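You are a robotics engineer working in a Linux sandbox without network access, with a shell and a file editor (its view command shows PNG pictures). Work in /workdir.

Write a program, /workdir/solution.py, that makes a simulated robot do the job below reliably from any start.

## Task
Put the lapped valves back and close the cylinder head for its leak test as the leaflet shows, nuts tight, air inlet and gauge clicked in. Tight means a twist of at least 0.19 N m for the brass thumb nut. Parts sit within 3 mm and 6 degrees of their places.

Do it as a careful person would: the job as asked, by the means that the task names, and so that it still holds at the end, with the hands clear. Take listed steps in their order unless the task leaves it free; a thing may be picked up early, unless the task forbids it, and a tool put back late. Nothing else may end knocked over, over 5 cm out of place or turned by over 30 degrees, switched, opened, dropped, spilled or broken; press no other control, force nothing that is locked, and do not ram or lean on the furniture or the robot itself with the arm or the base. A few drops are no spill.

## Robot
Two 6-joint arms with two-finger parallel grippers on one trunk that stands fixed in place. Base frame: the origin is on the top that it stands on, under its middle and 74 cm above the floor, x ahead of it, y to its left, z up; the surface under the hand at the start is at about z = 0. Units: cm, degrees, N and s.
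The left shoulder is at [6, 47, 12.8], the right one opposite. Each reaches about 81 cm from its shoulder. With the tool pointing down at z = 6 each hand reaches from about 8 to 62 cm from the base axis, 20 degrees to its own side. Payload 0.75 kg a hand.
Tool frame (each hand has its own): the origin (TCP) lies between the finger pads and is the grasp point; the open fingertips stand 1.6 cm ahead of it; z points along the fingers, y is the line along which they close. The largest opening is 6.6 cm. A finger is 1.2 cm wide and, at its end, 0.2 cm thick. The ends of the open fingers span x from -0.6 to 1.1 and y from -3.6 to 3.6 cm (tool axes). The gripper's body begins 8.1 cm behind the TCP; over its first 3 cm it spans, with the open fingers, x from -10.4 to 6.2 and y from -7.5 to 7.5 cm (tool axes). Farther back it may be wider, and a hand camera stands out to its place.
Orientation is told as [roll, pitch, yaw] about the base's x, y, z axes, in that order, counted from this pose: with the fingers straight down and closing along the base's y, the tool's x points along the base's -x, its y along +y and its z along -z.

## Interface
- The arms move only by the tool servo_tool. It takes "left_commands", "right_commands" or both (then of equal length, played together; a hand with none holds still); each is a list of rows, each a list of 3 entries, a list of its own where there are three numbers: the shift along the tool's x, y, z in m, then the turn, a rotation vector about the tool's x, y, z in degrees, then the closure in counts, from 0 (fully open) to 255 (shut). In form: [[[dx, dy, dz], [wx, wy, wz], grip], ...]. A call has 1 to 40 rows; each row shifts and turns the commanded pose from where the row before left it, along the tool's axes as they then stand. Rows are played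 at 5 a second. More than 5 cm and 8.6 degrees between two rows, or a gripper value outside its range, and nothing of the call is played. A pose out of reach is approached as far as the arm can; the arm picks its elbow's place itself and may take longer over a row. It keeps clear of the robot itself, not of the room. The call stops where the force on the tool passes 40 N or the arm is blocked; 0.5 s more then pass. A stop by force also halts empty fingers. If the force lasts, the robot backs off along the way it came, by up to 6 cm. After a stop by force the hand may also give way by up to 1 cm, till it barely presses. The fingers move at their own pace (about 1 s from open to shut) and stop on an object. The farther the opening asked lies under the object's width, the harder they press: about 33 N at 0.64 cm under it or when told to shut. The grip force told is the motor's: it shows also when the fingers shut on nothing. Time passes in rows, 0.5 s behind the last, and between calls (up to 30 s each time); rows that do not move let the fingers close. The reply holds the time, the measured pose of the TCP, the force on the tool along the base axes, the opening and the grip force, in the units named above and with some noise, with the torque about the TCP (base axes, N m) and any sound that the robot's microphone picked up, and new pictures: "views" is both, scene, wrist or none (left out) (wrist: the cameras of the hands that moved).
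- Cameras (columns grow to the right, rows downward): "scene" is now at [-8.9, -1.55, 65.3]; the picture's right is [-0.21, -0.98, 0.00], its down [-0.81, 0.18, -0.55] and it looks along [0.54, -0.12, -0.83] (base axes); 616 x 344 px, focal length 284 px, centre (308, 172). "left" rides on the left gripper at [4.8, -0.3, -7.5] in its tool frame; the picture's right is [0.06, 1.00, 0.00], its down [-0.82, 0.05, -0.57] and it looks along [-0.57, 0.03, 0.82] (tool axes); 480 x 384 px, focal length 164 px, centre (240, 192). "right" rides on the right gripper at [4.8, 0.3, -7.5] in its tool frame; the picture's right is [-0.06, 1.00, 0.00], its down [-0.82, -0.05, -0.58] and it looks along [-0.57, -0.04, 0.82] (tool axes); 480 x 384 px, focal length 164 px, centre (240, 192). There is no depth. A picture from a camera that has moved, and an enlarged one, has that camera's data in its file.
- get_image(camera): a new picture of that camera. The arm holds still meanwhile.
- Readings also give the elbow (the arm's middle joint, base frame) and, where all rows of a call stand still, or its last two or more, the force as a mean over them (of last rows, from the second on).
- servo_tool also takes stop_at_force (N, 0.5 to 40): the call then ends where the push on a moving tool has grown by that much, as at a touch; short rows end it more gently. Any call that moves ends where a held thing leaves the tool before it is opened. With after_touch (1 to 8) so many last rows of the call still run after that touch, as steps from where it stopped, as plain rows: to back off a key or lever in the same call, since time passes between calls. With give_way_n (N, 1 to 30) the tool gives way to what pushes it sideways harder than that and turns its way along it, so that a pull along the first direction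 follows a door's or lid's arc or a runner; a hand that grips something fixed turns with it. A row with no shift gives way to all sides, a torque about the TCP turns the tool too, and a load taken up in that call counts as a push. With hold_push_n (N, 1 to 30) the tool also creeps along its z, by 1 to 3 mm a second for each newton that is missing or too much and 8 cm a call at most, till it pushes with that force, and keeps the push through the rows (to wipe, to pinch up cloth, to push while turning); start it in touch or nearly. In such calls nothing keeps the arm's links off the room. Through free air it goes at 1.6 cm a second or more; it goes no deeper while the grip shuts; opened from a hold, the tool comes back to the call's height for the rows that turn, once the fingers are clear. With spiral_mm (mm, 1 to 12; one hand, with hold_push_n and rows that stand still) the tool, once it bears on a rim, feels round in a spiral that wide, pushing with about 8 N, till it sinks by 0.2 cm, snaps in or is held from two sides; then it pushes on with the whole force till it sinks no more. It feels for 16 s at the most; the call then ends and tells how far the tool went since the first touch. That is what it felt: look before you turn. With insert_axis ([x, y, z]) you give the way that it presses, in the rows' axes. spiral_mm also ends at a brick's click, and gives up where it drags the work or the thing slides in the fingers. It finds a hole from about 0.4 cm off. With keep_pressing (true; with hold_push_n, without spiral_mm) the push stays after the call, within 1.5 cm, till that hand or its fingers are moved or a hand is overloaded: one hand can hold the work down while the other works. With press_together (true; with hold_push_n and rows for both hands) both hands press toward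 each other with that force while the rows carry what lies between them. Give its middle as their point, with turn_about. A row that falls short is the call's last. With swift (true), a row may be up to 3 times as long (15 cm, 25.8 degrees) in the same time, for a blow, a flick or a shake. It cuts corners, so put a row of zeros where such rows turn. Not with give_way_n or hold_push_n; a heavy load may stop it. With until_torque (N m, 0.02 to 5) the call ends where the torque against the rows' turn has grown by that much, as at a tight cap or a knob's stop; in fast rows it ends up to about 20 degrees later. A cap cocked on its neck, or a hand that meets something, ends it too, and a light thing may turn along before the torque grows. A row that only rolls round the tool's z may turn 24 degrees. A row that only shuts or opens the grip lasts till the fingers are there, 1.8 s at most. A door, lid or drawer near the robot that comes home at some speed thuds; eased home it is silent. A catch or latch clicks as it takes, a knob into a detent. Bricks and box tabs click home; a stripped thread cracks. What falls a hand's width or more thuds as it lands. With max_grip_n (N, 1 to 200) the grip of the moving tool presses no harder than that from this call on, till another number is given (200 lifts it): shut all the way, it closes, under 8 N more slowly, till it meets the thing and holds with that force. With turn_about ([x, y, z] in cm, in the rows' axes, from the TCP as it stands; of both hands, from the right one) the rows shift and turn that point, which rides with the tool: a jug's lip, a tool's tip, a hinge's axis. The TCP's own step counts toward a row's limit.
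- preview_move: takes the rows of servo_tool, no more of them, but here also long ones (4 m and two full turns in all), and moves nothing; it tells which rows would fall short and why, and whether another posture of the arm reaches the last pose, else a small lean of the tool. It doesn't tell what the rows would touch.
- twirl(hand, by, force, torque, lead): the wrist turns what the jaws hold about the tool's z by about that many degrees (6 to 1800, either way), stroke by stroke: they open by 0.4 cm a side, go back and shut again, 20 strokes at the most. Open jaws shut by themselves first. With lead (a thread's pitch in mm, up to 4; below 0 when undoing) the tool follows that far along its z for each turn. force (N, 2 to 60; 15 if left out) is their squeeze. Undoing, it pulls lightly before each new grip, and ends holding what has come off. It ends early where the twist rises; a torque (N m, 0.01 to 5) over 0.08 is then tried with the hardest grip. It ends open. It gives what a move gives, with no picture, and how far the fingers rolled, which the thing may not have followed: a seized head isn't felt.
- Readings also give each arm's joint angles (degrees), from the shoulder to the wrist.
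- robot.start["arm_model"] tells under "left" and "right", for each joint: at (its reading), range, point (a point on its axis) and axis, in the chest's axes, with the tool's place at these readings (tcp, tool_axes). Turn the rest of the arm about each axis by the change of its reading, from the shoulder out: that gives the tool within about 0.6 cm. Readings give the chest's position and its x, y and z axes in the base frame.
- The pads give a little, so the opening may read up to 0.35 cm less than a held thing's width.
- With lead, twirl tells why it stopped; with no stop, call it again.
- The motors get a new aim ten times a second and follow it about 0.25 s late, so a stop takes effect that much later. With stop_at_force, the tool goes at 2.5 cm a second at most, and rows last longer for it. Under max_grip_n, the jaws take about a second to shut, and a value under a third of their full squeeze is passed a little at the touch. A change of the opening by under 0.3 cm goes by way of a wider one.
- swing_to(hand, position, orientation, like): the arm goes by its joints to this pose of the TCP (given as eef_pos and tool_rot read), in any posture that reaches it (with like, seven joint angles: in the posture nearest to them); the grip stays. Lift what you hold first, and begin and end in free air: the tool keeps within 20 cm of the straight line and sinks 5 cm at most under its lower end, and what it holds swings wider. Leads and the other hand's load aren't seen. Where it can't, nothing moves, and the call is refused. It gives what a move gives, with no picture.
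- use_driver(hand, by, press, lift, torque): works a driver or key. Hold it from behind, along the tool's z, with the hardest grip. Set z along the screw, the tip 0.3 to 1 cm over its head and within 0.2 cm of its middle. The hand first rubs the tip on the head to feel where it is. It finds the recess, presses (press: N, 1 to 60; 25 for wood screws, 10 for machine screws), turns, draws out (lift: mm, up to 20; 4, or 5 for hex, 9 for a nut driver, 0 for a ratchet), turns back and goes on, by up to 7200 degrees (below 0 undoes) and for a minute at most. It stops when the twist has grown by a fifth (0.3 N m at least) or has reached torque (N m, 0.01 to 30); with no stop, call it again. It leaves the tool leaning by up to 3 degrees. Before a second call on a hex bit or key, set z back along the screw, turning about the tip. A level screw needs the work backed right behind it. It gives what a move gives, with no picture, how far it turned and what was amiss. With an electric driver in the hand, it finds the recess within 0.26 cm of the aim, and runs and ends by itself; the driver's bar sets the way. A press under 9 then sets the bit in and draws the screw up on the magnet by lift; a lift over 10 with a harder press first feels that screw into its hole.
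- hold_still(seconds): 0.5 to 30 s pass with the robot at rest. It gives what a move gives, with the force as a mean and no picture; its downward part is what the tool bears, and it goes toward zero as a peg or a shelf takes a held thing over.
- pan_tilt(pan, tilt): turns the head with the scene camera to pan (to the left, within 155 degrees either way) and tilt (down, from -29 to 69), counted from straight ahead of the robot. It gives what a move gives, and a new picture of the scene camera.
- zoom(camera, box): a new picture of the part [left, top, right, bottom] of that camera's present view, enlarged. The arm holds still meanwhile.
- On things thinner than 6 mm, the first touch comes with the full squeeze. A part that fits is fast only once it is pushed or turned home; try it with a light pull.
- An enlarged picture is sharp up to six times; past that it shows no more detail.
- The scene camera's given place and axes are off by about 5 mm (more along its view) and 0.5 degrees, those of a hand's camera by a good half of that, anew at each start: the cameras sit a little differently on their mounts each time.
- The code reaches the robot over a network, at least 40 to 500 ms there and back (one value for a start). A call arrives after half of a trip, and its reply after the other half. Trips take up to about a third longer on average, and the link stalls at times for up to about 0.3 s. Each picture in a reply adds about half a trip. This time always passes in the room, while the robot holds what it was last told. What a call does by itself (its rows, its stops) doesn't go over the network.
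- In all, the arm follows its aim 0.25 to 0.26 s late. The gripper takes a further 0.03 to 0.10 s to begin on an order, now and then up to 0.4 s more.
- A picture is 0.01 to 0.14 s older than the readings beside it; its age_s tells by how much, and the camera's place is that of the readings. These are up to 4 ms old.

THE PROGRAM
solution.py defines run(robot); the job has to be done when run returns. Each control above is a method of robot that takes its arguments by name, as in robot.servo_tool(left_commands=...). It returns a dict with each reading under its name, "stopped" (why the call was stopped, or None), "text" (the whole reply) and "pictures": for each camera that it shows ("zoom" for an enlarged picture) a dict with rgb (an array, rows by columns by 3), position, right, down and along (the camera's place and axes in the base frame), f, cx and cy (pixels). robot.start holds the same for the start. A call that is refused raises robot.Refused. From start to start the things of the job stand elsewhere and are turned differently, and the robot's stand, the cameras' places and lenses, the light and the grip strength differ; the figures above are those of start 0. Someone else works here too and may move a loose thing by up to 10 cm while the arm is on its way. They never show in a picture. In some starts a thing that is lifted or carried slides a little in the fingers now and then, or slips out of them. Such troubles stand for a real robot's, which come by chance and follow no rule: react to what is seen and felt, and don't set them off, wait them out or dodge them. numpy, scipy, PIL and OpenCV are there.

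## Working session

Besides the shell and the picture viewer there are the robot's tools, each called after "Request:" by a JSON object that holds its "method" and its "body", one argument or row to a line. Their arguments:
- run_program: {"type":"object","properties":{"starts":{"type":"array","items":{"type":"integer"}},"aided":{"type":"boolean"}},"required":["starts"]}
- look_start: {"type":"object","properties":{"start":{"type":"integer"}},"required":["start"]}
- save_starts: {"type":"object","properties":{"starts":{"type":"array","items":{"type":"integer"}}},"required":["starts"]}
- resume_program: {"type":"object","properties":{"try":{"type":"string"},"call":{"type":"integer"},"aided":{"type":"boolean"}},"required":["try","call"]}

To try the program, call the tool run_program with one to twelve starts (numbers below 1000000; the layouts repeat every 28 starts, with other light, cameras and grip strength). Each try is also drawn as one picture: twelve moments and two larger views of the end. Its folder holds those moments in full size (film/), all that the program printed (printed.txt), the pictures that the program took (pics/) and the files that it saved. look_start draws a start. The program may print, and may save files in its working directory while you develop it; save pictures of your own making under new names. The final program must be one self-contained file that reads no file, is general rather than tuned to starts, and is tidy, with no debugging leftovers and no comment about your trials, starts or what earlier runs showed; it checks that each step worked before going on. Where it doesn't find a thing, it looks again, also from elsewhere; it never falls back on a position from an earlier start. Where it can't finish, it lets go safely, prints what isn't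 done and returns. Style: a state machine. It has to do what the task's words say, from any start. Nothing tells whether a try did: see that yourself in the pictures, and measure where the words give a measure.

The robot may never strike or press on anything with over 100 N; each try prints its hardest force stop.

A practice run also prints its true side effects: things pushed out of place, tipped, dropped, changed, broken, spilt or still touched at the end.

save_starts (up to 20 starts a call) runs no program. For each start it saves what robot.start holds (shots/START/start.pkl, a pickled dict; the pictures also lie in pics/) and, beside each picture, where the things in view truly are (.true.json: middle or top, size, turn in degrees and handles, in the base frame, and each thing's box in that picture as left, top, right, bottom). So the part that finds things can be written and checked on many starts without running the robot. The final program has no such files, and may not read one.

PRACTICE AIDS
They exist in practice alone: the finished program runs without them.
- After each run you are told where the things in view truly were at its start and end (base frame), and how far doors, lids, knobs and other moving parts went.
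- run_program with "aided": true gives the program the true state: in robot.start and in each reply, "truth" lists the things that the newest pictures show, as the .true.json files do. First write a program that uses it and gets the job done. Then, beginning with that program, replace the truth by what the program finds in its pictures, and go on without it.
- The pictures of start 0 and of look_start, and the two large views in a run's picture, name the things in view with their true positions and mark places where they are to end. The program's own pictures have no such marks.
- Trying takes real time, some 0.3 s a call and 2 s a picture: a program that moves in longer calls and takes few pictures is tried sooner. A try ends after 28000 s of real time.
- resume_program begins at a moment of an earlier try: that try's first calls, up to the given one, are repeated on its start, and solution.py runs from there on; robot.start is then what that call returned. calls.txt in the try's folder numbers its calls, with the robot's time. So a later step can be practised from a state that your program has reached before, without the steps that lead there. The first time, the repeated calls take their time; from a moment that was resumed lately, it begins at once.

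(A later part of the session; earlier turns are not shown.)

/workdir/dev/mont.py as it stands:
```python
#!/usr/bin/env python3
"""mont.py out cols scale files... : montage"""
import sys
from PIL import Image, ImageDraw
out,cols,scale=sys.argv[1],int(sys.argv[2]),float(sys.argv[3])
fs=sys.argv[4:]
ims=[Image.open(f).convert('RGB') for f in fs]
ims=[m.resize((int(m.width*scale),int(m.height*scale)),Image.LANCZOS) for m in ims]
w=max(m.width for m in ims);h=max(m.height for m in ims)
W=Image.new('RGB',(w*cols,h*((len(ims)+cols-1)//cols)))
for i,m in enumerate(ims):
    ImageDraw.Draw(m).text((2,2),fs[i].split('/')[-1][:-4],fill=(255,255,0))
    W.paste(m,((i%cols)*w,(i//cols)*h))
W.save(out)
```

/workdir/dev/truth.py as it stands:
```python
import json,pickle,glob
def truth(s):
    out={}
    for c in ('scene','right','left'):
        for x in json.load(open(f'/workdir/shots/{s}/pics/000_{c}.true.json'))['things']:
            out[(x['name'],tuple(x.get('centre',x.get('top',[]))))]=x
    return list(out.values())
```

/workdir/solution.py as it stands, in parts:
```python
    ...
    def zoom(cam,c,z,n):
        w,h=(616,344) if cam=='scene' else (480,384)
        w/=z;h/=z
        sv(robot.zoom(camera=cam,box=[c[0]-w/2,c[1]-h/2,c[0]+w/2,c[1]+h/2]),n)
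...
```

View /workdir/v/a.png

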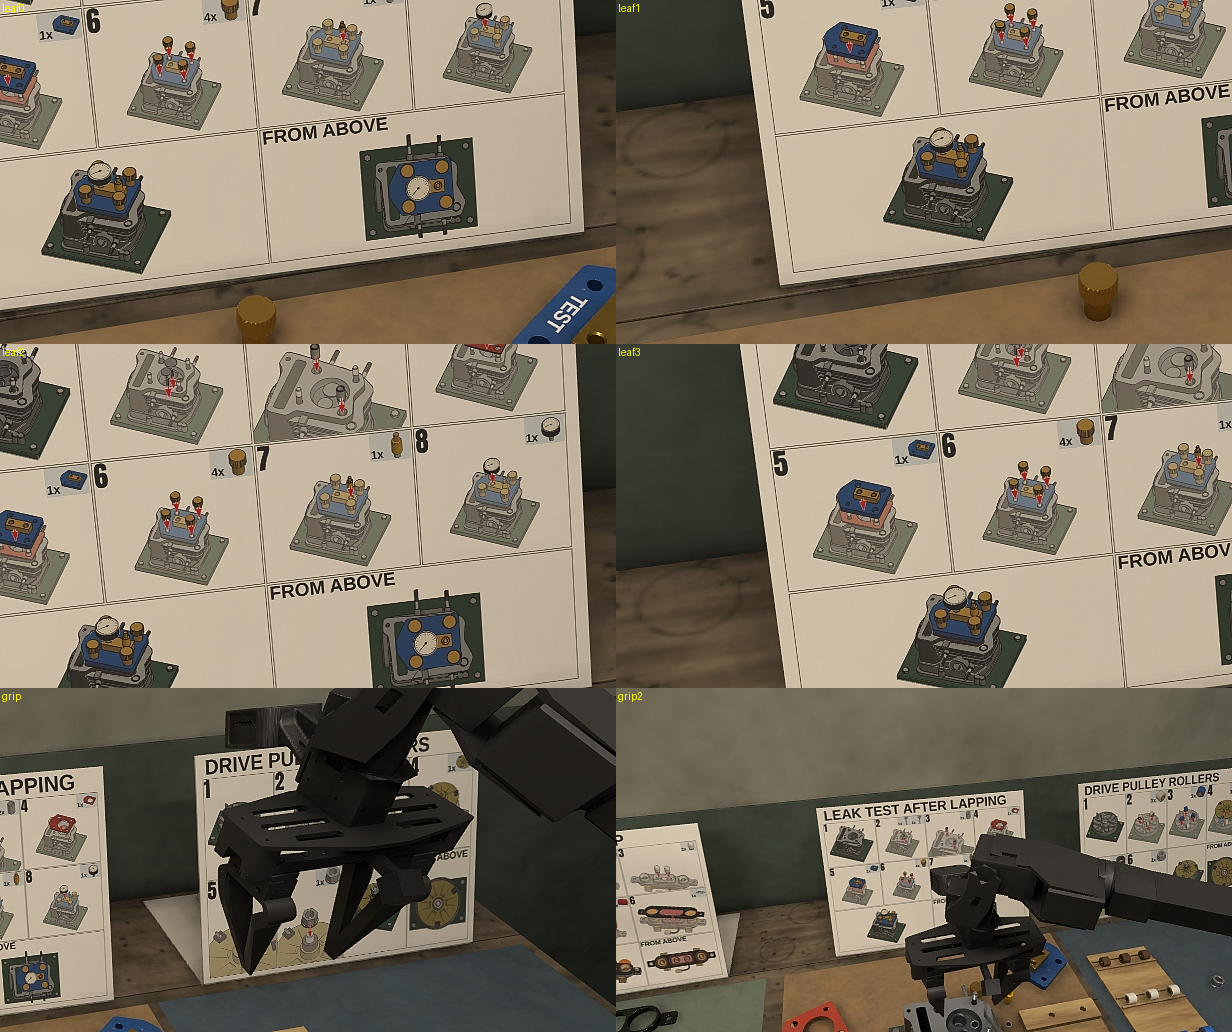

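View /workdir/v/b.png

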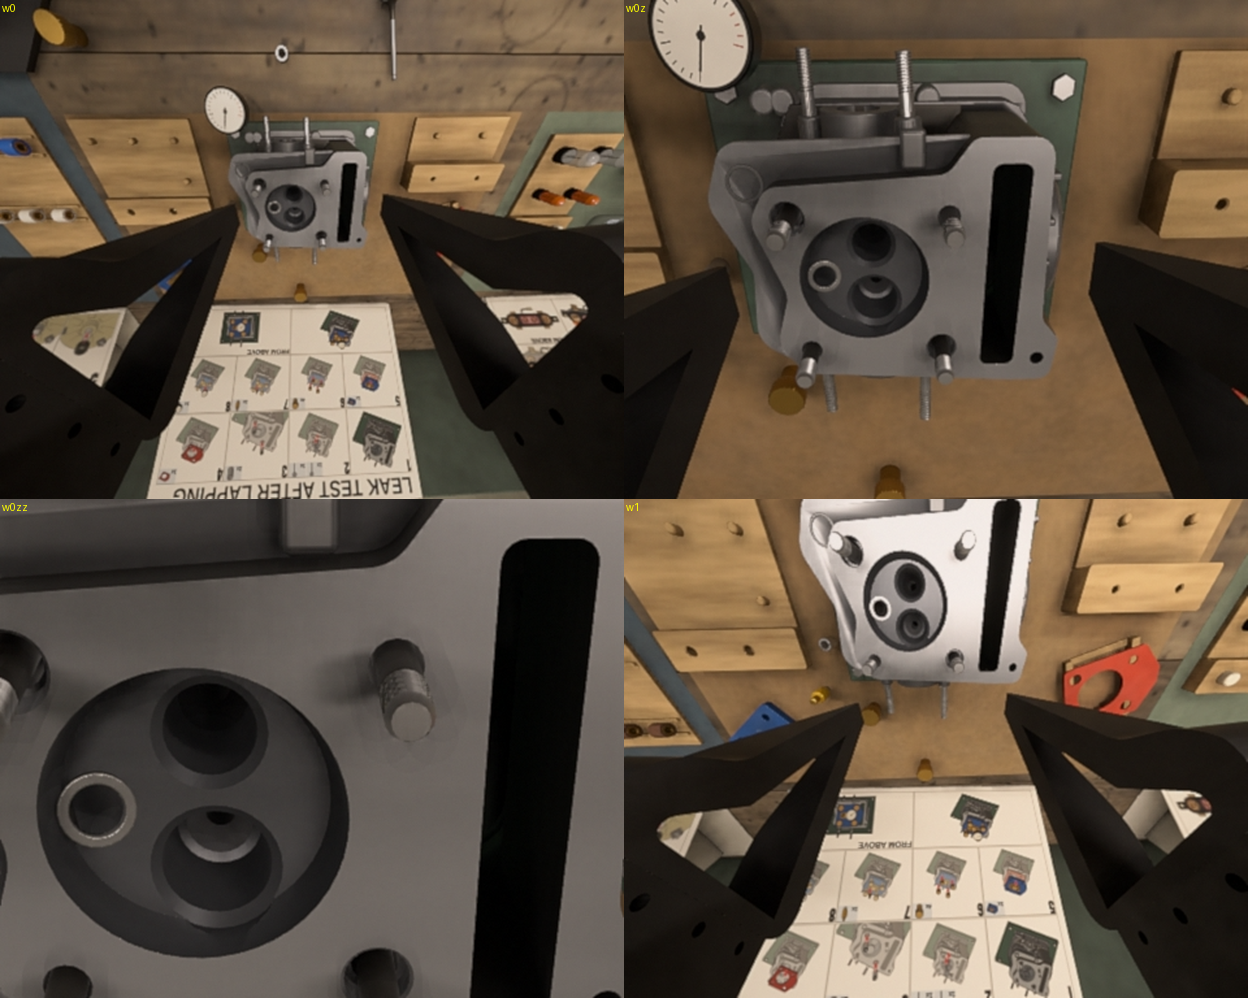

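```bash
cd /workdir; cat > dev/base0.py <<'EOF'
import numpy as np, pickle, time
from scipy.spatial.transform import Rotation as Rot
R0=np.diag([-1.,1,-1])
np.set_printoptions(precision=2,suppress=True,linewidth=160)
def Rm(rpy): return Rot.from_euler('xyz',rpy,degrees=True).as_matrix()@R0
def rpy(R): return Rot.from_matrix(R@R0).as_euler('xyz',degrees=True)
def proj(p,X):
    d=np.array(X)-p['position']; z=d@p['along']
    return np.array([p['cx']+p['f']*(d@p['right'])/z, p['cy']+p['f']*(d@p['down'])/z])
class Rec:
    def __init__(s,robot): s.r=robot; s.log=[]; s.start=robot.start; s.Refused=robot.Refused; s.last=robot.start
    def __getattr__(s,n):
        def f(tag=None,**k):
            r=getattr(s.r,n)(**k)
            if 'clock' in r: s.last=r
            s.log.append((n,tag,k,r,{a:b for a,b in s.last.items() if a not in('pictures','text')}))
            return r
        return f
    def zoomat(s,cam,c,z,tag=None):
        W,H=(616,344) if cam=='scene' else (480,384)
        w=W/z;h=H/z
        x=min(max(c[0]-w/2,0),W-w);y=min(max(c[1]-h/2,0),H-h)
        return s.zoom(tag=tag,camera=cam,box=[x,y,x+w,y+h])['pictures']['zoom']
    def save(s): pickle.dump((s.start,s.log),open('log.pkl','wb'))
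EOF
cat dev/base0.py > solution.py; cat >> solution.py <<'EOF'
def run(robot):
    rb=Rec(robot)
    try:
        r=rb.swing_to(hand='right',position=[24,-14,22],orientation=[0,0,0])
        def show(t,r): print(t,r['clock'],r['right_eef_pos'],r['right_tool_rot'],r['right_force'],r['right_finger_gap'])
        show('swing',r)
        for i in range(3): show('zero',rb.servo_tool(right_commands=[[[0,0,0],[0,0,0],0]]))
        t0=time.time()
        for ax in range(3):
            for sg,n in((1,8),(-1,16),(1,8)):
                out=[]
                for i in range(n):
                    d=[0,0,0]; d[ax]=sg*0.001
                    r=rb.servo_tool(right_commands=[[d,[0,0,0],0]])
                    out.append(r['right_eef_pos'][ax])
                print(ax,sg,out); show('  ',r)
        print('real',time.time()-t0)
        for ax in range(3):
            for sg,n in((1,4),(-1,8),(1,4)):
                out=[]
                for i in range(n):
                    d=[0,0,0]; d[ax]=sg*0.5
                    r=rb.servo_tool(right_commands=[[[0,0,0],d,0]])
                    out.append(r['right_tool_rot'][ax])
                print('rot',ax,sg,out); show('  ',r)
        for g in (40,80,120,160,200,230,255,200,120,0):
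            r=rb.servo_tool(right_commands=[[[0,0,0],[0,0,0],g]]); print(g,r['right_finger_gap'],r['right_grip_force'],r['clock'])
        r=rb.hold_still(seconds=5); show('hold',r)
        t0=time.time()
        for i in range(5): rb.zoomat('right',(240,150),3)
        print('zoom real',time.time()-t0)
        print(rb.preview_move(right_commands=[[[0,0.5,0],[0,0,0],0]])['text'])
    finally: rb.save()
EOF
```

```text
(no output)
```

Request:
{"method": "run_program", "body": {
  "starts": [0]
}}

```text
start 0: the program ran to its end; ended at 129 s after 165 calls; force stops 0; side effects: none; picture: runs/007_start0/film.png
truly, at the start (base frame, cm): large lapped valve middle [8.8, -13.3, 0.7], turned -26.0 degrees; small lapped valve middle [13.6, -4.0, 0.6], turned -72.0 degrees; hollow dowel middle [14.8, -15.7, 1.0], turned 46.0 degrees; hollow dowel middle [31.6, -24.6, 1.0], turned 115.0 degrees; red rubber seal middle [37.5, 8.8, 1.4], turned -70.0 degrees; blue test plate middle [44.9, -36.4, 1.4], turned 127.0 degrees; brass thumb nut middle [7.1, -30.8, 1.6], turned -78.0 degrees; brass thumb nut middle [13.3, -36.4, 1.6], turned 76.0 degrees; brass thumb nut middle [49.3, -14.9, 1.6], turned -113.0 degrees; brass thumb nut middle [39.7, -21.3, 1.6], turned -100.0 degrees; yellow air inlet middle [37.0, -26.7, 2.2], turned 5.0 degrees; pressure gauge middle [19.7, -21.6, 2.5], turned 121.0 degrees; long reflector middle [36.5, 39.4, 1.0], turned -90.0 degrees; nut board middle [27.3, -34.6, 0.9], turned -90.0 degrees; orange indicator bulb middle [30.5, 27.0, 2.9], turned -90.0 degrees; black lamp surround middle [46.5, 46.0, 0.7], turned -90.0 degrees
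truly, at the end (base frame, cm): large lapped valve middle [8.8, -13.3, 0.7], turned -26.0 degrees; small lapped valve middle [13.6, -4.0, 0.6], turned -72.0 degrees; hollow dowel middle [14.8, -15.7, 1.0], turned 46.0 degrees; red rubber seal middle [37.5, 8.8, 1.4], turned -70.0 degrees; blue test plate middle [44.9, -36.4, 1.4], turned 127.0 degrees; brass thumb nut middle [7.1, -30.8, 1.6], turned -78.0 degrees; brass thumb nut middle [13.3, -36.4, 1.6], turned 76.0 degrees; brass thumb nut middle [49.3, -14.9, 1.6], turned -113.0 degrees; brass thumb nut middle [39.7, -21.3, 1.6], turned -100.0 degrees; yellow air inlet middle [37.0, -26.7, 2.2], turned 5.0 degrees; pressure gauge middle [19.7, -21.6, 2.5], turned 121.0 degrees; valve block middle [24.8, 6.5, 1.6], turned -90.0 degrees; nut board middle [27.3, -34.6, 0.9], turned -90.0 degrees; seal rest middle [37.7, 7.8, 0.6], turned -70.0 degrees; long reflector middle [36.5, 39.4, 1.0], turned -90.0 degrees; orange indicator bulb middle [30.5, 27.0, 2.9], turned -90.0 degrees
58, 24.57, 24.57, 24.5, 24.4, 24.31, 24.2, 24.09]
   27.9 [24.09, -13.96, 21.39] [-0.9, 0.4, 0.1] [4.6, 6.5, 4.0] 6.59
1 1 [-13.97, -13.97, -13.94, -13.9, -13.83, -13.63, -13.53, -13.49]
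   34.0 [23.99, -13.49, 21.34] [-0.9, 0.4, 0.1] [-4.1, -8.6, -5.3] 6.59
1 -1 [-13.48, -13.51, -13.51, -13.54, -13.58, -13.69, -13.77, -13.85, -13.95, -14.03, -14.14, -14.22, -14.27, -14.41, -14.49, -14.55]
   46.2 [23.96, -14.55, 21.12] [-1.4, 0.7, -0.1] [6.4, 13.0, 4.4] 6.59
1 1 [-14.64, -14.64, -14.63, -14.63, -14.56, -14.44, -14.32, -14.3]
   52.3 [23.95, -14.3, 21.44] [-0.8, 0.4, 0.1] [-5.7, -9.3, -5.6] 6.59
2 1 [21.35, 21.35, 21.33, 21.33, 21.29, 21.28, 21.18, 21.0]
   58.4 [24.03, -14.06, 21.0] [-0.5, 0.2, 0.0] [1.1, 1.4, 5.0] 6.59
2 -1 [20.98, 20.96, 20.95, 20.96, 20.96, 21.01, 21.03, 21.18, 21.29, 21.41, 21.69, 21.79, 21.82, 21.83, 21.9, 22.02]
   70.5 [23.9, -14.14, 22.02] [-1.0, 0.5, 0.1] [-3.9, -8.2, -5.7] 6.59
2 1 [22.03, 22.04, 22.05, 22.03, 22.05, 22.01, 21.93, 21.76]
   76.6 [24.02, -14.02, 21.76] [-0.6, 0.3, 0.1] [0.8, 3.6, 4.9] 6.59
real 37.785677433013916
rot 0 1 [-0.9, -1.8, -2.1, -3.0]
   79.7 [23.88, -14.2, 21.37] [-3.0, 0.5, 0.3] [-5.1, -9.8, -5.3] 6.59
rot 0 -1 [-2.7, -2.2, -1.9, -1.5, -1.2, -0.7, -0.2, 0.3]
   85.8 [24.07, -13.89, 21.0] [0.3, 0.8, -0.1] [6.8, 12.3, 3.8] 6.59
rot 0 1 [0.2, 0.0, -0.5, -0.8]
   88.8 [23.92, -14.25, 21.36] [-0.8, 0.7, 0.0] [-6.2, -9.7, -5.5] 6.59
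rot 1 1 [0.8, 1.4, 1.6, 2.1]
   92.0 [23.84, -14.1, 21.45] [-0.6, 2.1, -0.2] [-3.6, -7.0, -3.9] 6.59
rot 1 -1 [2.1, 1.5, 0.9, 0.9, 0.4, -0.2, -0.6, -1.0]
   98.1 [24.07, -13.92, 21.09] [-1.3, -1.0, 0.2] [6.9, 12.4, 5.0] 6.59
rot 1 1 [-0.8, -0.4, 0.0, 0.3]
   101.1 [23.88, -14.11, 21.14] [-1.3, 0.3, 0.0] [-2.6, -3.7, -5.3] 6.59
rot 2 1 [-0.2, -1.0, -1.0, -2.1]
   104.2 [23.9, -14.14, 21.2] [-1.3, 0.4, -2.1] [-4.1, -7.6, -4.8] 6.59
rot 2 -1 [-1.6, -1.3, -1.0, -0.1, 0.3, 0.5, 1.3, 1.5]
   110.2 [23.92, -14.15, 21.23] [-1.2, 0.6, 1.5] [0.8, 1.4, 0.5] 6.59
rot 2 1 [1.5, 1.0, 0.9, 0.2]
   113.3 [23.98, -14.13, 21.27] [-1.0, 0.6, 0.2] [0.3, -0.9, -1.5] 6.59
40 5.61 0.0 114.2
80 4.5 0.0 115.2
120 3.48 0.1 116.2
160 2.48 0.1 117.1
200 1.36 0.1 118.1
230 0.58 0.0 119.0
255 0.0 25.5 120.0
200 1.4 0.1 121.0
120 3.52 0.0 122.1
0 6.57 0.0 123.3
hold 128.8 [23.96, -14.1, 21.39] [-1.0, 0.5, 0.1] [-0.4, -1.5, -1.6] 6.57
zoom real 1.718339443206787
right hand would fall short: row 1 (row 1: the arm is stretched; short by 32.9 cm and 0.0 degrees; no clear posture reaches the last pose from here)
```

```bash
cd /workdir; cat $(ls -d runs/*/ | tail -1)printed.txt | head -50
```

```text
swing 1.3 [24.03, -14.11, 21.93] [-0.4, 0.1, 0.2] [-0.3, 0.5, 5.3] 6.59
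zero 2.0 [24.05, -14.09, 21.88] [-0.4, 0.1, 0.1] [0.7, 0.7, 4.9] 6.59
zero 2.8 [24.05, -14.1, 21.85] [-0.4, 0.1, 0.1] [1.0, 1.7, 5.2] 6.59
zero 3.5 [24.05, -14.1, 21.84] [-0.4, 0.1, 0.1] [0.3, -0.3, 3.8] 6.59
0 1 [24.06, 23.95, 23.87, 23.72, 23.6, 23.57, 23.5, 23.42]
   9.6 [23.42, -14.0, 21.43] [-0.9, 0.4, 0.0] [3.7, 6.5, 4.3] 6.59
0 -1 [23.42, 23.41, 23.43, 23.55, 23.55, 23.62, 23.79, 23.8, 23.85, 24.02, 24.07, 24.13, 24.31, 24.38, 24.41, 24.58]
   21.8 [24.58, -14.16, 21.46] [-0.8, 0.4, -0.1] [-5.3, -10.9, -5.8] 6.59
0 1 [24.58, 24.57, 24.57, 24.5, 24.4, 24.31, 24.2, 24.09]
   27.9 [24.09, -13.96, 21.39] [-0.9, 0.4, 0.1] [4.6, 6.5, 4.0] 6.59
1 1 [-13.97, -13.97, -13.94, -13.9, -13.83, -13.63, -13.53, -13.49]
   34.0 [23.99, -13.49, 21.34] [-0.9, 0.4, 0.1] [-4.1, -8.6, -5.3] 6.59
1 -1 [-13.48, -13.51, -13.51, -13.54, -13.58, -13.69, -13.77, -13.85, -13.95, -14.03, -14.14, -14.22, -14.27, -14.41, -14.49, -14.55]
   46.2 [23.96, -14.55, 21.12] [-1.4, 0.7, -0.1] [6.4, 13.0, 4.4] 6.59
1 1 [-14.64, -14.64, -14.63, -14.63, -14.56, -14.44, -14.32, -14.3]
   52.3 [23.95, -14.3, 21.44] [-0.8, 0.4, 0.1] [-5.7, -9.3, -5.6] 6.59
2 1 [21.35, 21.35, 21.33, 21.33, 21.29, 21.28, 21.18, 21.0]
   58.4 [24.03, -14.06, 21.0] [-0.5, 0.2, 0.0] [1.1, 1.4, 5.0] 6.59
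2 -1 [20.98, 20.96, 20.95, 20.96, 20.96, 21.01, 21.03, 21.18, 21.29, 21.41, 21.69, 21.79, 21.82, 21.83, 21.9, 22.02]
   70.5 [23.9, -14.14, 22.02] [-1.0, 0.5, 0.1] [-3.9, -8.2, -5.7] 6.59
2 1 [22.03, 22.04, 22.05, 22.03, 22.05, 22.01, 21.93, 21.76]
   76.6 [24.02, -14.02, 21.76] [-0.6, 0.3, 0.1] [0.8, 3.6, 4.9] 6.59
real 37.785677433013916
rot 0 1 [-0.9, -1.8, -2.1, -3.0]
   79.7 [23.88, -14.2, 21.37] [-3.0, 0.5, 0.3] [-5.1, -9.8, -5.3] 6.59
rot 0 -1 [-2.7, -2.2, -1.9, -1.5, -1.2, -0.7, -0.2, 0.3]
   85.8 [24.07, -13.89, 21.0] [0.3, 0.8, -0.1] [6.8, 12.3, 3.8] 6.59
rot 0 1 [0.2, 0.0, -0.5, -0.8]
   88.8 [23.92, -14.25, 21.36] [-0.8, 0.7, 0.0] [-6.2, -9.7, -5.5] 6.59
rot 1 1 [0.8, 1.4, 1.6, 2.1]
   92.0 [23.84, -14.1, 21.45] [-0.6, 2.1, -0.2] [-3.6, -7.0, -3.9] 6.59
rot 1 -1 [2.1, 1.5, 0.9, 0.9, 0.4, -0.2, -0.6, -1.0]
   98.1 [24.07, -13.92, 21.09] [-1.3, -1.0, 0.2] [6.9, 12.4, 5.0] 6.59
rot 1 1 [-0.8, -0.4, 0.0, 0.3]
   101.1 [23.88, -14.11, 21.14] [-1.3, 0.3, 0.0] [-2.6, -3.7, -5.3] 6.59
rot 2 1 [-0.2, -1.0, -1.0, -2.1]
   104.2 [23.9, -14.14, 21.2] [-1.3, 0.4, -2.1] [-4.1, -7.6, -4.8] 6.59
rot 2 -1 [-1.6, -1.3, -1.0, -0.1, 0.3, 0.5, 1.3, 1.5]
   110.2 [23.92, -14.15, 21.23] [-1.2, 0.6, 1.5] [0.8, 1.4, 0.5] 6.59
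rot 2 1 [1.5, 1.0, 0.9, 0.2]
   113.3 [23.98, -14.13, 21.27] [-1.0, 0.6, 0.2] [0.3, -0.9, -1.5] 6.59
40 5.61 0.0 114.2
80 4.5 0.0 115.2
120 3.48 0.1 116.2
160 2.48 0.1 117.1
200 1.36 0.1 118.1
230 0.58 0.0 119.0
255 0.0 25.5 120.0
200 1.4 0.1 121.0
120 3.52 0.0 122.1
```

```bash
cd /workdir; ls runs; ls -la runs/007_start0 | head
```

```text
003_start0
004_start0
005_start7
006_start0
007_start0
total 6264
drwxr-xr-x 4 agent agent    4096 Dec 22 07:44 .
drwxr-xr-x 7 agent agent    4096 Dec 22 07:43 ..
-rw-r--r-- 1 agent agent    3515 Jan  1  1970 calls.txt
drwxr-xr-x 2 agent agent    4096 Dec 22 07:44 film
-rw-r--r-- 1 agent agent 1525765 Jan  1  1970 film.png
-rw-r--r-- 1 agent agent 4853868 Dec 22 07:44 log.pkl
drwxr-xr-x 2 agent agent    4096 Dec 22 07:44 pics
-rw-r--r-- 1 agent agent    3106 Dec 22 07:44 printed.txt
-rw-r--r-- 1 agent agent    2751 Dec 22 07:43 solution.py
```

```bash
cd /workdir; cat > dev/kin0.py <<'EOF'
def Rx(a): c,s=np.cos(a),np.sin(a); return np.array([[1,0,0],[0,c,-s],[0,s,c]])
def Ry(a): c,s=np.cos(a),np.sin(a); return np.array([[c,0,s],[0,1,0],[-s,0,c]])
def Rz(a): c,s=np.cos(a),np.sin(a); return np.array([[c,-s,0],[s,c,0],[0,0,1]])
SH={'left':np.array([6,47,12.8]),'right':np.array([6,-47,12.8])}
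LT=20.0
def fk(h,q):
    A=Rz(q[0]); B=A@Ry(q[1]); C=B@Ry(q[2]); R=C@Rz(q[3])@Ry(q[4])@Rz(q[5])
    return SH[h]+B@[6,0,30]+C@[0,0,30]+R[:,2]*LT,R
def ik(h,p,R,qref=None):
    w=p-R[:,2]*LT-SH[h]; q0=np.arctan2(w[1],w[0]); r=np.hypot(w[0],w[1]); D=np.hypot(r,w[2]); L1=np.hypot(6,30)
    c=(D*D-L1*L1-900)/(2*L1*30)
    if abs(c)>1: return None
    e=np.arccos(c); a=np.arctan2(r,w[2])-np.arctan2(30*np.sin(e),L1+30*c); o=np.arctan2(6,30)
    q1=a-o; q2=e+o
    M=(Rz(q0)@Ry(q1+q2)).T@R
    q4=np.arccos(np.clip(M[2,2],-1,1)); q3=np.arctan2(M[1,2],M[0,2]); q5=np.arctan2(M[2,1],-M[2,0])
    return np.array([q0,q1,q2,q3,q4,q5])
def qread(h,r):
    q=np.radians(np.delete(r[h+'_joint angles'],2))
    if h=='left': q=q*[-1,1,1,-1,1,-1]
    return q
EOF
cat dev/base0.py dev/kin0.py > /tmp/a.py; cat >> /tmp/a.py <<'EOF'
st,log=pickle.load(open('runs/007_start0/log.pkl','rb'))
for h in('left','right'):
    p,R=fk(h,qread(h,st)); print(p,rpy(R),st[h+'_eef_pos'],st[h+'_tool_rot'])
cp=None
for i,(n,tag,k,r,l) in enumerate(log):
    if n=='swing_to': cp=np.array(r['right_eef_pos']); cR=Rm(r['right_tool_rot']); cp=np.array([24,-14,22.]);cR=Rm([0,0,0])
    elif n=='servo_tool':
        for d,w,g in k['right_commands']:
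            cp=cp+cR@np.array(d)*100; cR=cR@Rot.from_rotvec(w,degrees=True).as_matrix()
    elif n!='hold_still': continue
    qm=ik('right',np.array(r['right_eef_pos']),Rm(r['right_tool_rot'])); qc=ik('right',cp,cR)
    if i%4==3 or i>155 or i<3: print(i,np.degrees(qc-qm),r['right_force'],r['right_torque'])
EOF
python3 /tmp/a.py
```

```text
[30.11 46.98 32.48] [ 0.19  0.7  -0.04] [30.05, 47.01, 32.52] [0.2, 0.6, 0.1]
[ 25.03 -33.57  35.4 ] [-0.42  0.44  0.16] [25.06, -33.57, 35.42] [-0.4, 0.4, 0.1]
0 [ 0.06 -0.11  0.01  0.11 -0.29  0.26] [-0.3, 0.5, 5.3] [-0.22, 0.04, 0.02]
1 [ 0.08 -0.17 -0.02  0.1  -0.21  0.18] [0.7, 0.7, 4.9] [-0.26, 0.11, -0.01]
2 [ 0.08 -0.15 -0.1   0.11 -0.15  0.18] [1.0, 1.7, 5.2] [-0.28, 0.06, -0.01]
3 [ 0.08 -0.15 -0.12  0.11 -0.13  0.18] [0.3, -0.3, 3.8] [-0.28, 0.1, 0.03]
7 [ 0.18 -0.52 -0.18  0.07 -0.06  0.18] [2.6, 3.3, 4.4] [-0.22, 0.04, 0.02]
11 [ 0.26 -0.88  0.01  0.07 -0.11  0.27] [3.7, 6.5, 4.3] [-0.25, 0.1, 0.01]
15 [-0.05 -0.51 -0.5   0.07  0.02 -0.15] [-1.2, -1.5, -1.9] [0.06, -0.07, -0.02]
19 [-0.23 -0.32 -0.81  0.08  0.15 -0.23] [-3.3, -5.6, -3.4] [0.11, -0.11, -0.04]
23 [-0.34 -0.3  -0.79  0.08  0.11 -0.34] [-5.7, -9.4, -5.2] [0.09, -0.08, -0.06]
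27 [-0.19 -0.14 -0.85  0.04  0.1  -0.29] [-5.3, -10.9, -5.8] [0.22, -0.22, -0.01]
31 [ 0.18 -0.55 -0.38  0.04  0.04  0.19] [0.6, -1.2, 0.3] [0.14, -0.08, 0.02]
35 [ 0.05 -0.84 -0.12  0.08 -0.03  0.15] [4.6, 6.5, 4.0] [-0.17, 0.08, 0.03]
39 [ 0.12 -0.22 -0.93  0.13  0.08  0.22] [-3.5, -7.0, -3.3] [0.0, -0.05, 0.04]
43 [ 0.15 -0.18 -1.03  0.07  0.23  0.25] [-4.1, -8.6, -5.3] [0.17, -0.15, 0.05]
47 [-0.06 -0.81 -0.22  0.07  0.05 -0.05] [3.3, 6.1, 1.2] [0.05, -0.07, -0.01]
51 [-0.11 -1.46 -0.12  0.1  -0.07 -0.1 ] [6.4, 12.6, 3.3] [-0.3, 0.1, -0.03]
55 [-0.11 -1.44 -0.02  0.06 -0.1  -0.2 ] [6.7, 13.1, 3.3] [-0.11, 0.03, -0.03]
59 [-0.28 -1.48  0.14  0.06 -0.23 -0.37] [6.4, 13.0, 4.4] [-0.16, 0.06, -0.02]
63 [ 0.12 -0.7  -0.82  0.06 -0.04  0.03] [-2.8, -4.2, -4.6] [-0.05, 0.01, 0.02]
67 [ 0.13 -0.07 -0.98  0.04  0.16  0.24] [-5.7, -9.3, -5.6] [0.27, -0.13, 0.04]
71 [ 0.13 -0.3  -0.14  0.03 -0.23  0.13] [-0.3, 0.4, 4.1] [-0.25, 0.17, 0.02]
75 [ 0.05 -0.3  -0.01  0.06 -0.23  0.05] [1.1, 1.4, 5.0] [-0.27, 0.12, 0.01]
79 [ 0.01 -0.28 -0.87  0.07  0.4   0.11] [0.3, -1.4, -1.5] [0.26, -0.12, 0.04]
83 [-0.   -0.35 -1.14  0.04  0.37  0.1 ] [-4.1, -8.7, -5.2] [0.24, -0.17, 0.01]
87 [-0.03 -0.33 -0.76  0.08  0.11  0.07] [-4.5, -8.3, -6.0] [0.25, -0.14, 0.02]
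91 [-0.05 -0.42 -0.96  0.04  0.27  0.05] [-3.9, -8.2, -5.7] [0.24, -0.15, 0.0]
95 [-0.05 -0.43 -0.17  0.03 -0.29  0.06] [-3.7, -5.2, -0.3] [-0.25, 0.14, -0.03]
99 [ 0.03 -0.44  0.1   0.03 -0.32  0.13] [0.8, 3.6, 4.9] [-0.28, 0.13, -0.03]
103 [-0.04 -0.32 -0.82  0.04  0.03  0.26] [-5.1, -9.8, -5.3] [0.3, -0.01, 0.04]
107 [-0.02 -1.51  0.06  0.02 -0.25 -0.01] [5.7, 13.0, 4.4] [-0.31, 0.04, 0.02]
111 [-0.06 -1.56  0.06  0.13 -0.37 -0.15] [6.8, 12.3, 3.8] [-0.23, 0.11, -0.01]
115 [ 0.2  -0.23 -0.94 -0.23  0.13  0.21] [-6.2, -9.7, -5.5] [0.3, -0.06, 0.02]
119 [-0.24 -0.08 -0.95  0.2   0.47 -0.41] [-3.6, -7.0, -3.9] [0.04, -0.14, -0.01]
123 [ 0.13 -0.77 -0.16 -0.41 -0.2   0.05] [2.3, 4.0, 1.5] [0.02, 0.11, 0.03]
127 [ 0.18 -1.33 -0.06 -0.28 -0.21  0.37] [6.9, 12.4, 5.0] [-0.22, 0.25, 0.01]
131 [-0.27 -0.61 -0.88  0.35  0.21 -0.28] [-2.6, -3.7, -5.3] [0.15, -0.17, -0.05]
135 [-0.15 -0.61 -0.77  0.22  0.04 -0.25] [-4.1, -7.6, -4.8] [0.31, -0.04, 0.0]
139 [-0.14 -0.57 -0.78  0.08  0.37 -0.24] [1.9, 6.2, 2.4] [-0.22, 0.22, -0.05]
143 [-0.04 -0.61 -0.71  0.08 -0.02 -0.54] [0.8, 1.4, 0.5] [-0.24, 0.19, -0.04]
147 [ 0.09 -0.58 -0.67 -0.04  0.09  0.3 ] [0.3, -0.9, -1.5] [0.18, 0.0, 0.01]
151 [-0.05 -0.61 -0.56  0.23 -0.08  0.15] [-2.1, -5.3, -3.7] [0.26, -0.04, 0.0]
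155 [-0.01 -0.59 -0.52  0.04 -0.    0.09] [-0.4, -2.2, -2.3] [0.2, -0.03, 0.03]
156 [-0.02 -0.56 -0.54 -0.05 -0.06  0.08] [-1.9, -3.2, -3.8] [0.18, -0.23, -0.04]
157 [-0.03 -0.61 -0.47  0.09 -0.13  0.07] [-1.4, -3.2, -1.8] [0.22, 0.0, -0.03]
158 [-0.   -0.57 -0.45  0.04 -0.09  0.1 ] [-0.4, -1.5, -1.6] [0.2, 0.01, 0.01]
```

```bash
cd /workdir; cat > dev/arm0.py <<'EOF'
class Arm:
    def __init__(s,rb,h):
        s.rb=rb;s.h=h;s.r=rb.start
        s.cp=np.array(s.r[h+'_eef_pos']);s.cR=Rm(s.r[h+'_tool_rot']);s.g=0
    @property
    def p(s): return np.array(s.rb.last[s.h+'_eef_pos'])
    @property
    def R(s): return Rm(s.rb.last[s.h+'_tool_rot'])
    def play(s,poses,**k):
        for i in range(0,len(poses),40):
            rows=[]
            for p,R in poses[i:i+40]:
                rows.append([list(s.cR.T@(p-s.cp)/100),list(Rot.from_matrix(s.cR.T@R).as_rotvec(degrees=True)),s.g]); s.cp=np.array(p,float);s.cR=R
            r=s.rb.servo_tool(**{s.h+'_commands':rows},**k)
            if r['stopped']: print('STOP',r['stopped']); break
        return r
    def goto(s,p,R,v=3.0,**k):
        p=np.array(p,float); qa=ik(s.h,s.cp,s.cR); qb=ik(s.h,p,R)
        n=int(max(np.linalg.norm(p-s.cp)/v,np.degrees(np.abs(qb-qa)).sum()/8))+1
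        return s.play([(s.cp+(p-s.cp)*t,fk(s.h,qa+(qb-qa)*t)[1]) for t in np.arange(1,n+1)/n],**k)
    def grip(s,g,**k):
        s.g=g; return s.play([(s.cp,s.cR)],**k)
CAMP=np.array([4.8,0.3,-7.5])
def lookpose(X,dirn,dist,yaw,off=0):
    # camera looks at X along dirn (unit); tool tilt found from camera ray passing 'off' deg from tool z toward -x
    d=np.array(dirn,float); d/=np.linalg.norm(d)
    Rb=Rm([0,0,yaw]); ray=Rb@Ry(-np.radians(off))@[0,0,1]
    Q=Rot.align_vectors([d],[ray])[0].as_matrix(); R=Q@Rb
    return np.array(X)-d*dist-R@CAMP,R
EOF
cat dev/base0.py dev/kin0.py dev/arm0.py > solution.py; cat >> solution.py <<'EOF'
def run(robot):
    rb=Rec(robot); A=Arm(rb,'right')
    try:
        p=rb.start['pictures']['scene']
        H=np.array([28,-14.,8])
        for z in (3.2,6): rb.zoomat('scene',proj(p,H),z,'S')
        A.goto([24,-14,26],Rm([0,0,0]))
        views=[]
        for yaw in (0,60,120,180,-60,-110):
            R=Rm([0,0,yaw])
            views.append((H+[0,0,9]+R@[-1.5,0,0],R))
        for yaw,pit,rol in ((0,20,0),(0,-20,0),(0,0,20),(0,0,-20),(90,25,0),(90,-25,0),(90,0,30)):
            R=Rm([rol,pit,yaw]); views.append((H+[0,0,2]-R@[1.5,0,8],R))
        for dx in (-4,-2.5,-1,0.5,2,3.5):
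            R=Rm([0,0,90]); views.append((np.array([28.5+dx,-11.,15]),R))
        for p,R in views:
            if ik('right',p,R) is None: print('unreach',p); continue
            A.goto(p,R)
            pic=rb.get_image(camera='right')['pictures']['right']
            d=np.linalg.norm(H-pic['position'])
            rb.zoomat('right',proj(pic,H),d/6.5,'H')
            rb.zoomat('right',proj(pic,H+[0,-1,0]),min(6,d/3.0),'Hz')
    finally: rb.save()
EOF
```

```text
(no output)
```

Request:
{"method": "run_program", "body": {
  "starts": [0],
  "aided": true
}}

```text
start 0: the program ran to its end; ended at 67 s after 79 calls; force stops 0; side effects: none; picture: runs/008_start0/film.png
truly, at the start (base frame, cm): large lapped valve middle [8.8, -13.3, 0.7], turned -26.0 degrees; small lapped valve middle [13.6, -4.0, 0.6], turned -72.0 degrees; hollow dowel middle [14.8, -15.7, 1.0], turned 46.0 degrees; hollow dowel middle [31.6, -24.6, 1.0], turned 115.0 degrees; red rubber seal middle [37.5, 8.8, 1.4], turned -70.0 degrees; blue test plate middle [44.9, -36.4, 1.4], turned 127.0 degrees; brass thumb nut middle [7.1, -30.8, 1.6], turned -78.0 degrees; brass thumb nut middle [13.3, -36.4, 1.6], turned 76.0 degrees; brass thumb nut middle [49.3, -14.9, 1.6], turned -113.0 degrees; brass thumb nut middle [39.7, -21.3, 1.6], turned -100.0 degrees; yellow air inlet middle [37.0, -26.7, 2.2], turned 5.0 degrees; pressure gauge middle [19.7, -21.6, 2.5], turned 121.0 degrees; long reflector middle [36.5, 39.4, 1.0], turned -90.0 degrees; nut board middle [27.3, -34.6, 0.9], turned -90.0 degrees; orange indicator bulb middle [30.5, 27.0, 2.9], turned -90.0 degrees; black lamp surround middle [46.5, 46.0, 0.7], turned -90.0 degrees
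truly, at the end (base frame, cm): large lapped valve middle [8.8, -13.3, 0.7], turned -26.0 degrees; small lapped valve middle [13.6, -4.0, 0.6], turned -72.0 degrees; hollow dowel middle [14.8, -15.7, 1.0], turned 46.0 degrees; red rubber seal middle [37.5, 8.8, 1.4], turned -70.0 degrees; blue test plate middle [44.9, -36.4, 1.4], turned 127.0 degrees; brass thumb nut middle [7.1, -30.8, 1.6], turned -78.0 degrees; brass thumb nut middle [13.3, -36.4, 1.6], turned 76.0 degrees; brass thumb nut middle [49.3, -14.9, 1.6], turned -113.0 degrees; brass thumb nut middle [39.7, -21.3, 1.6], turned -100.0 degrees; yellow air inlet middle [37.0, -26.7, 2.2], turned 5.0 degrees; pressure gauge middle [19.7, -21.6, 2.5], turned 121.0 degrees; valve block middle [24.8, 6.5, 1.6], turned -90.0 degrees; seal rest middle [37.7, 7.8, 0.6], turned -70.0 degrees; nut board middle [27.3, -34.6, 0.9], turned -90.0 degrees; leak test leaflet middle [63.9, -17.3, 13.3], turned -92.0 degrees; long reflector middle [36.5, 39.4, 1.0], turned -90.0 degrees
```

```bash
cd /workdir; R=$(ls -d runs/*/ | tail -1); cat ${R}printed.txt | head; ls ${R}pics | grep png | tr '\n' ' '; cat > dev/logv.py <<'EOF'
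import pickle,sys,numpy as np
from PIL import Image,ImageDraw
def load(run):
    return pickle.load(open(f'/workdir/runs/{run}/log.pkl','rb'))
def pics(run,tag=None):
    st,log=load(run); out=[]
    for i,(n,t,k,r,l) in enumerate(log):
        for c,p in r.get('pictures',{}).items():
            if tag is None or t==tag: out.append(dict(p,i=i,tag=t,cam=k.get('camera',c),state=l,truth=r.get('truth')))
    return out
def mont(ims,cols,path,scale=1,labels=None):
    ims=[Image.fromarray(m) if isinstance(m,np.ndarray) else m for m in ims]
    ims=[m.resize((int(m.width*scale),int(m.height*scale)),Image.LANCZOS) for m in ims]
    w=max(m.width for m in ims);h=max(m.height for m in ims)
    W=Image.new('RGB',(w*cols,h*((len(ims)+cols-1)//cols)))
    for i,m in enumerate(ims):
        ImageDraw.Draw(m).text((2,2),str(labels[i] if labels else i),fill=(255,255,0))
        W.paste(m,((i%cols)*w,(i//cols)*h))
    W.save(path)
EOF
python3 -c "
import sys; sys.path.insert(0,'dev')
from logv import *
P=pics('008_start0','H'); mont([p['rgb'] for p in P[:12]],4,'v/a.png',0.8)
P=pics('008_start0','Hz'); mont([p['rgb'] for p in P[-6:]],3,'v/b.png',1); print([p['position'] for p in P[-6:]])
"
```

```text
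000_left.png 000_right.png 000_scene.png 001_zoom.png 002_zoom.png 006_right.png 007_zoom.png 008_zoom.png 010_right.png 011_zoom.png 012_zoom.png 015_right.png 016_zoom.png 017_zoom.png 019_right.png 020_zoom.png 021_zoom.png 024_right.png 025_zoom.png 026_zoom.png 028_right.png 029_zoom.png 030_zoom.png 033_right.png 034_zoom.png 035_zoom.png 037_right.png 038_zoom.png 040_zoom.png 042_right.png 043_zoom.png 044_zoom.png 047_right.png 048_zoom.png 049_zoom.png 051_right.png 052_zoom.png 053_zoom.png 056_right.png 057_zoom.png 058_zoom.png 060_right.png 061_zoom.png 062_zoom.png 065_right.png 066_zoom.png 067_zoom.png 069_right.png 070_zoom.png 071_zoom.png 073_right.png 074_zoom.png 075_zoom.png 077_right.png 078_zoom.png 079_zoom.png 081_right.png 082_zoom.png 083_zoom.png 086_right.png 087_zoom.png 088_zoom.png [array([ 24.26, -15.43,  21.87]), array([ 25.46, -15.67,  22.27]), array([ 27.06, -15.64,  22.19]), array([ 28.54, -15.64,  22.34]), array([ 29.96, -15.75,  22.35]), array([ 31.42, -15.77,  22.42])]
```

View /workdir/v/a.png

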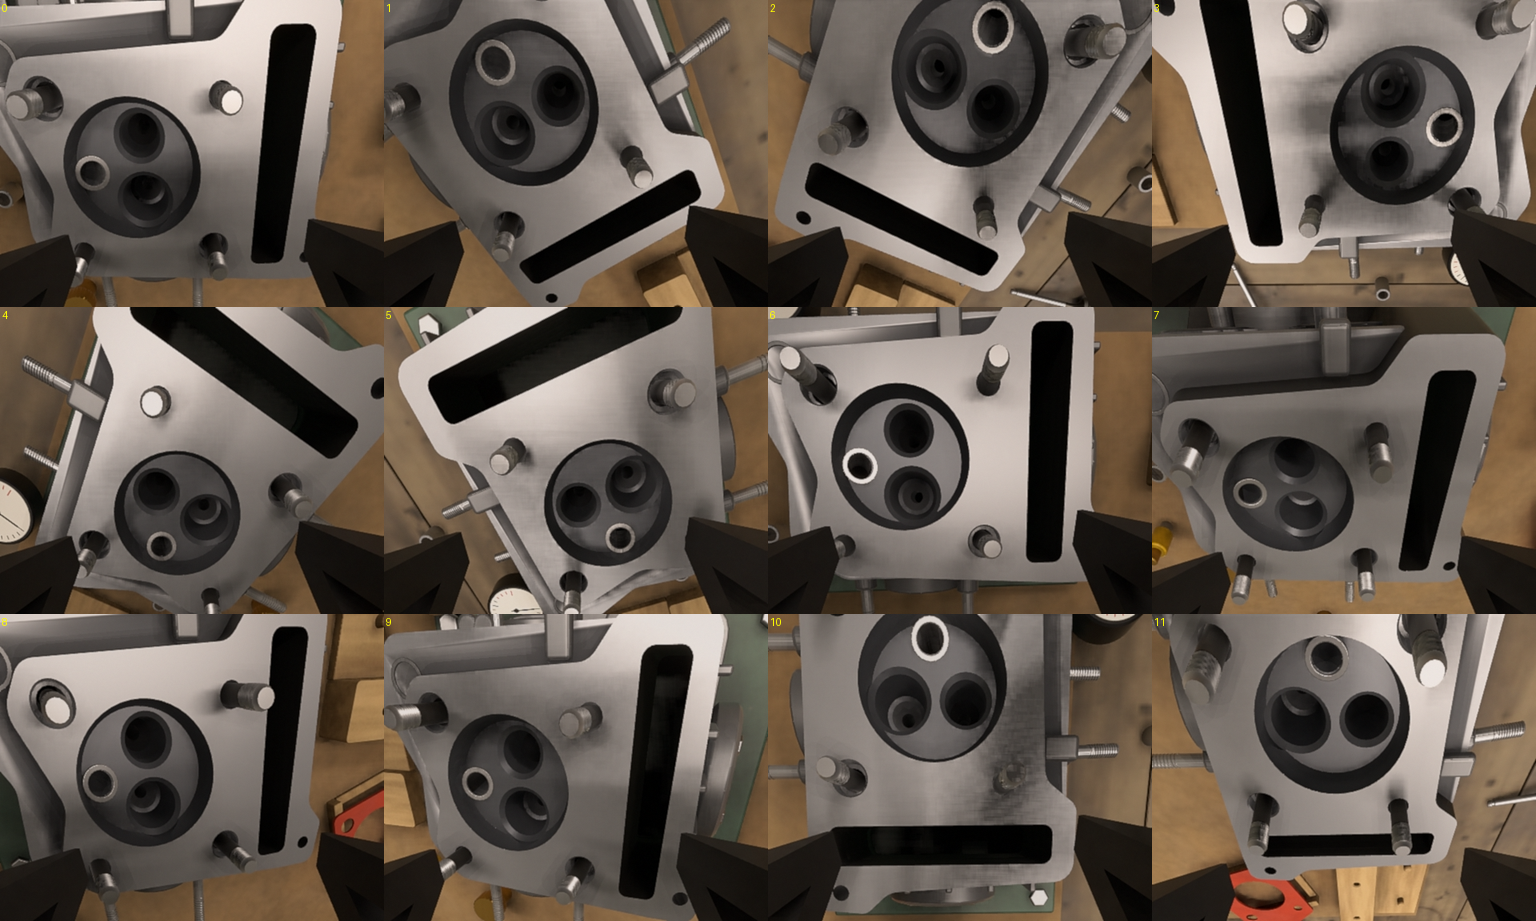

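View /workdir/v/b.png

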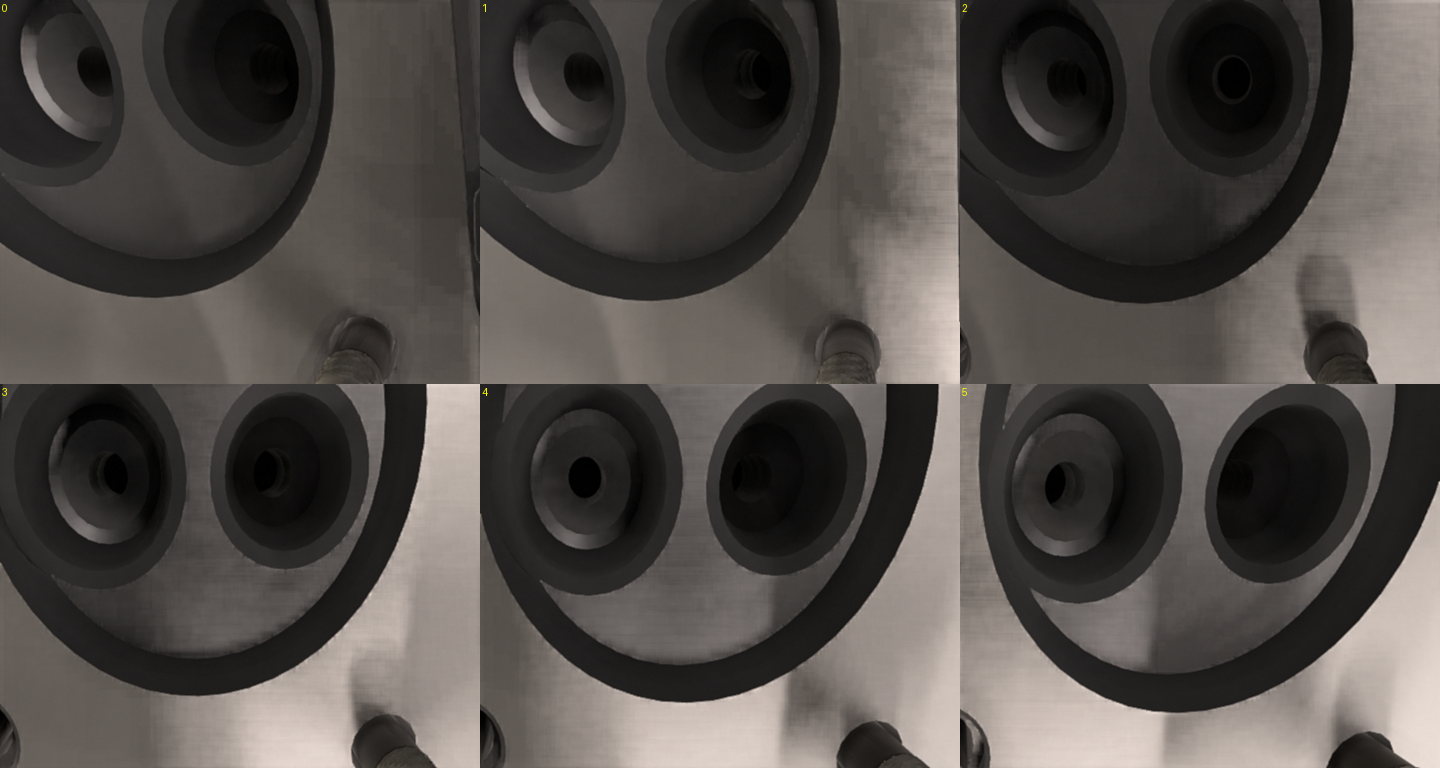

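```bash
cd /workdir; cat >> dev/logv.py <<'EOF'
import cv2
def grid(rgb,scale=2,step=40,gamma=0.7):
    m=(255*(rgb/255.)**gamma).astype(np.uint8)
    m=cv2.resize(m,None,fx=scale,fy=scale,interpolation=cv2.INTER_CUBIC)
    for x in range(0,rgb.shape[1],step):
        for y in range(0,rgb.shape[0],step):
            cv2.drawMarker(m,(int(x*scale),int(y*scale)),(0,255,255),cv2.MARKER_CROSS,5,1)
        cv2.putText(m,str(x),(int(x*scale)+2,20),0,0.4,(0,255,0),1)
    for y in range(0,rgb.shape[0],step): cv2.putText(m,str(y),(2,int(y*scale)-2),0,0.4,(0,255,0),1)
    return m
def ortho(p,z,x0,x1,y0,y1,res,M=None):
    """top view, x up, y left; M maps model->world (R,t)"""
    xs=np.arange(x1,x0,-1/res); ys=np.arange(y1,y0,-1/res)
    X=np.stack(np.broadcast_arrays(xs[:,None],ys[None,:],z),-1)
    if M is not None: X=X@M[0].T+M[1]
    d=X-p['position']; w=d@p['along']
    u=p['cx']+p['f']*(d@p['right'])/w-.5; v=p['cy']+p['f']*(d@p['down'])/w-.5
    return cv2.remap(p['rgb'],u.astype(np.float32),v.astype(np.float32),cv2.INTER_CUBIC)
def ogrid(m,x1,y1,res,gamma=0.7,step=1):
    m=(255*(m/255.)**gamma).astype(np.uint8)
    for i in np.arange(0,m.shape[0]/res,step):
        cv2.putText(m,'%g'%(x1-i),(0,int(i*res)),0,0.35,(0,255,0),1)
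        for j in np.arange(0,m.shape[1]/res,step): cv2.drawMarker(m,(int(j*res),int(i*res)),(0,255,255),cv2.MARKER_CROSS,4,1)
    for j in np.arange(0,m.shape[1]/res,step): cv2.putText(m,'%g'%(y1-j),(int(j*res),10),0,0.35,(0,255,0),1)
    return m
EOF
python3 -c "
import sys; sys.path.insert(0,'dev')
from logv import *
P=pics('008_start0','H'); S=pics('008_start0','S')
mont([grid(P[i]['rgb'],1.5) for i in (6,7,8)]+[grid(S[1]['rgb'],1.2)],2,'v/a.png',1,[6,7,8,'S'])
"
```

```text
(no output)
```

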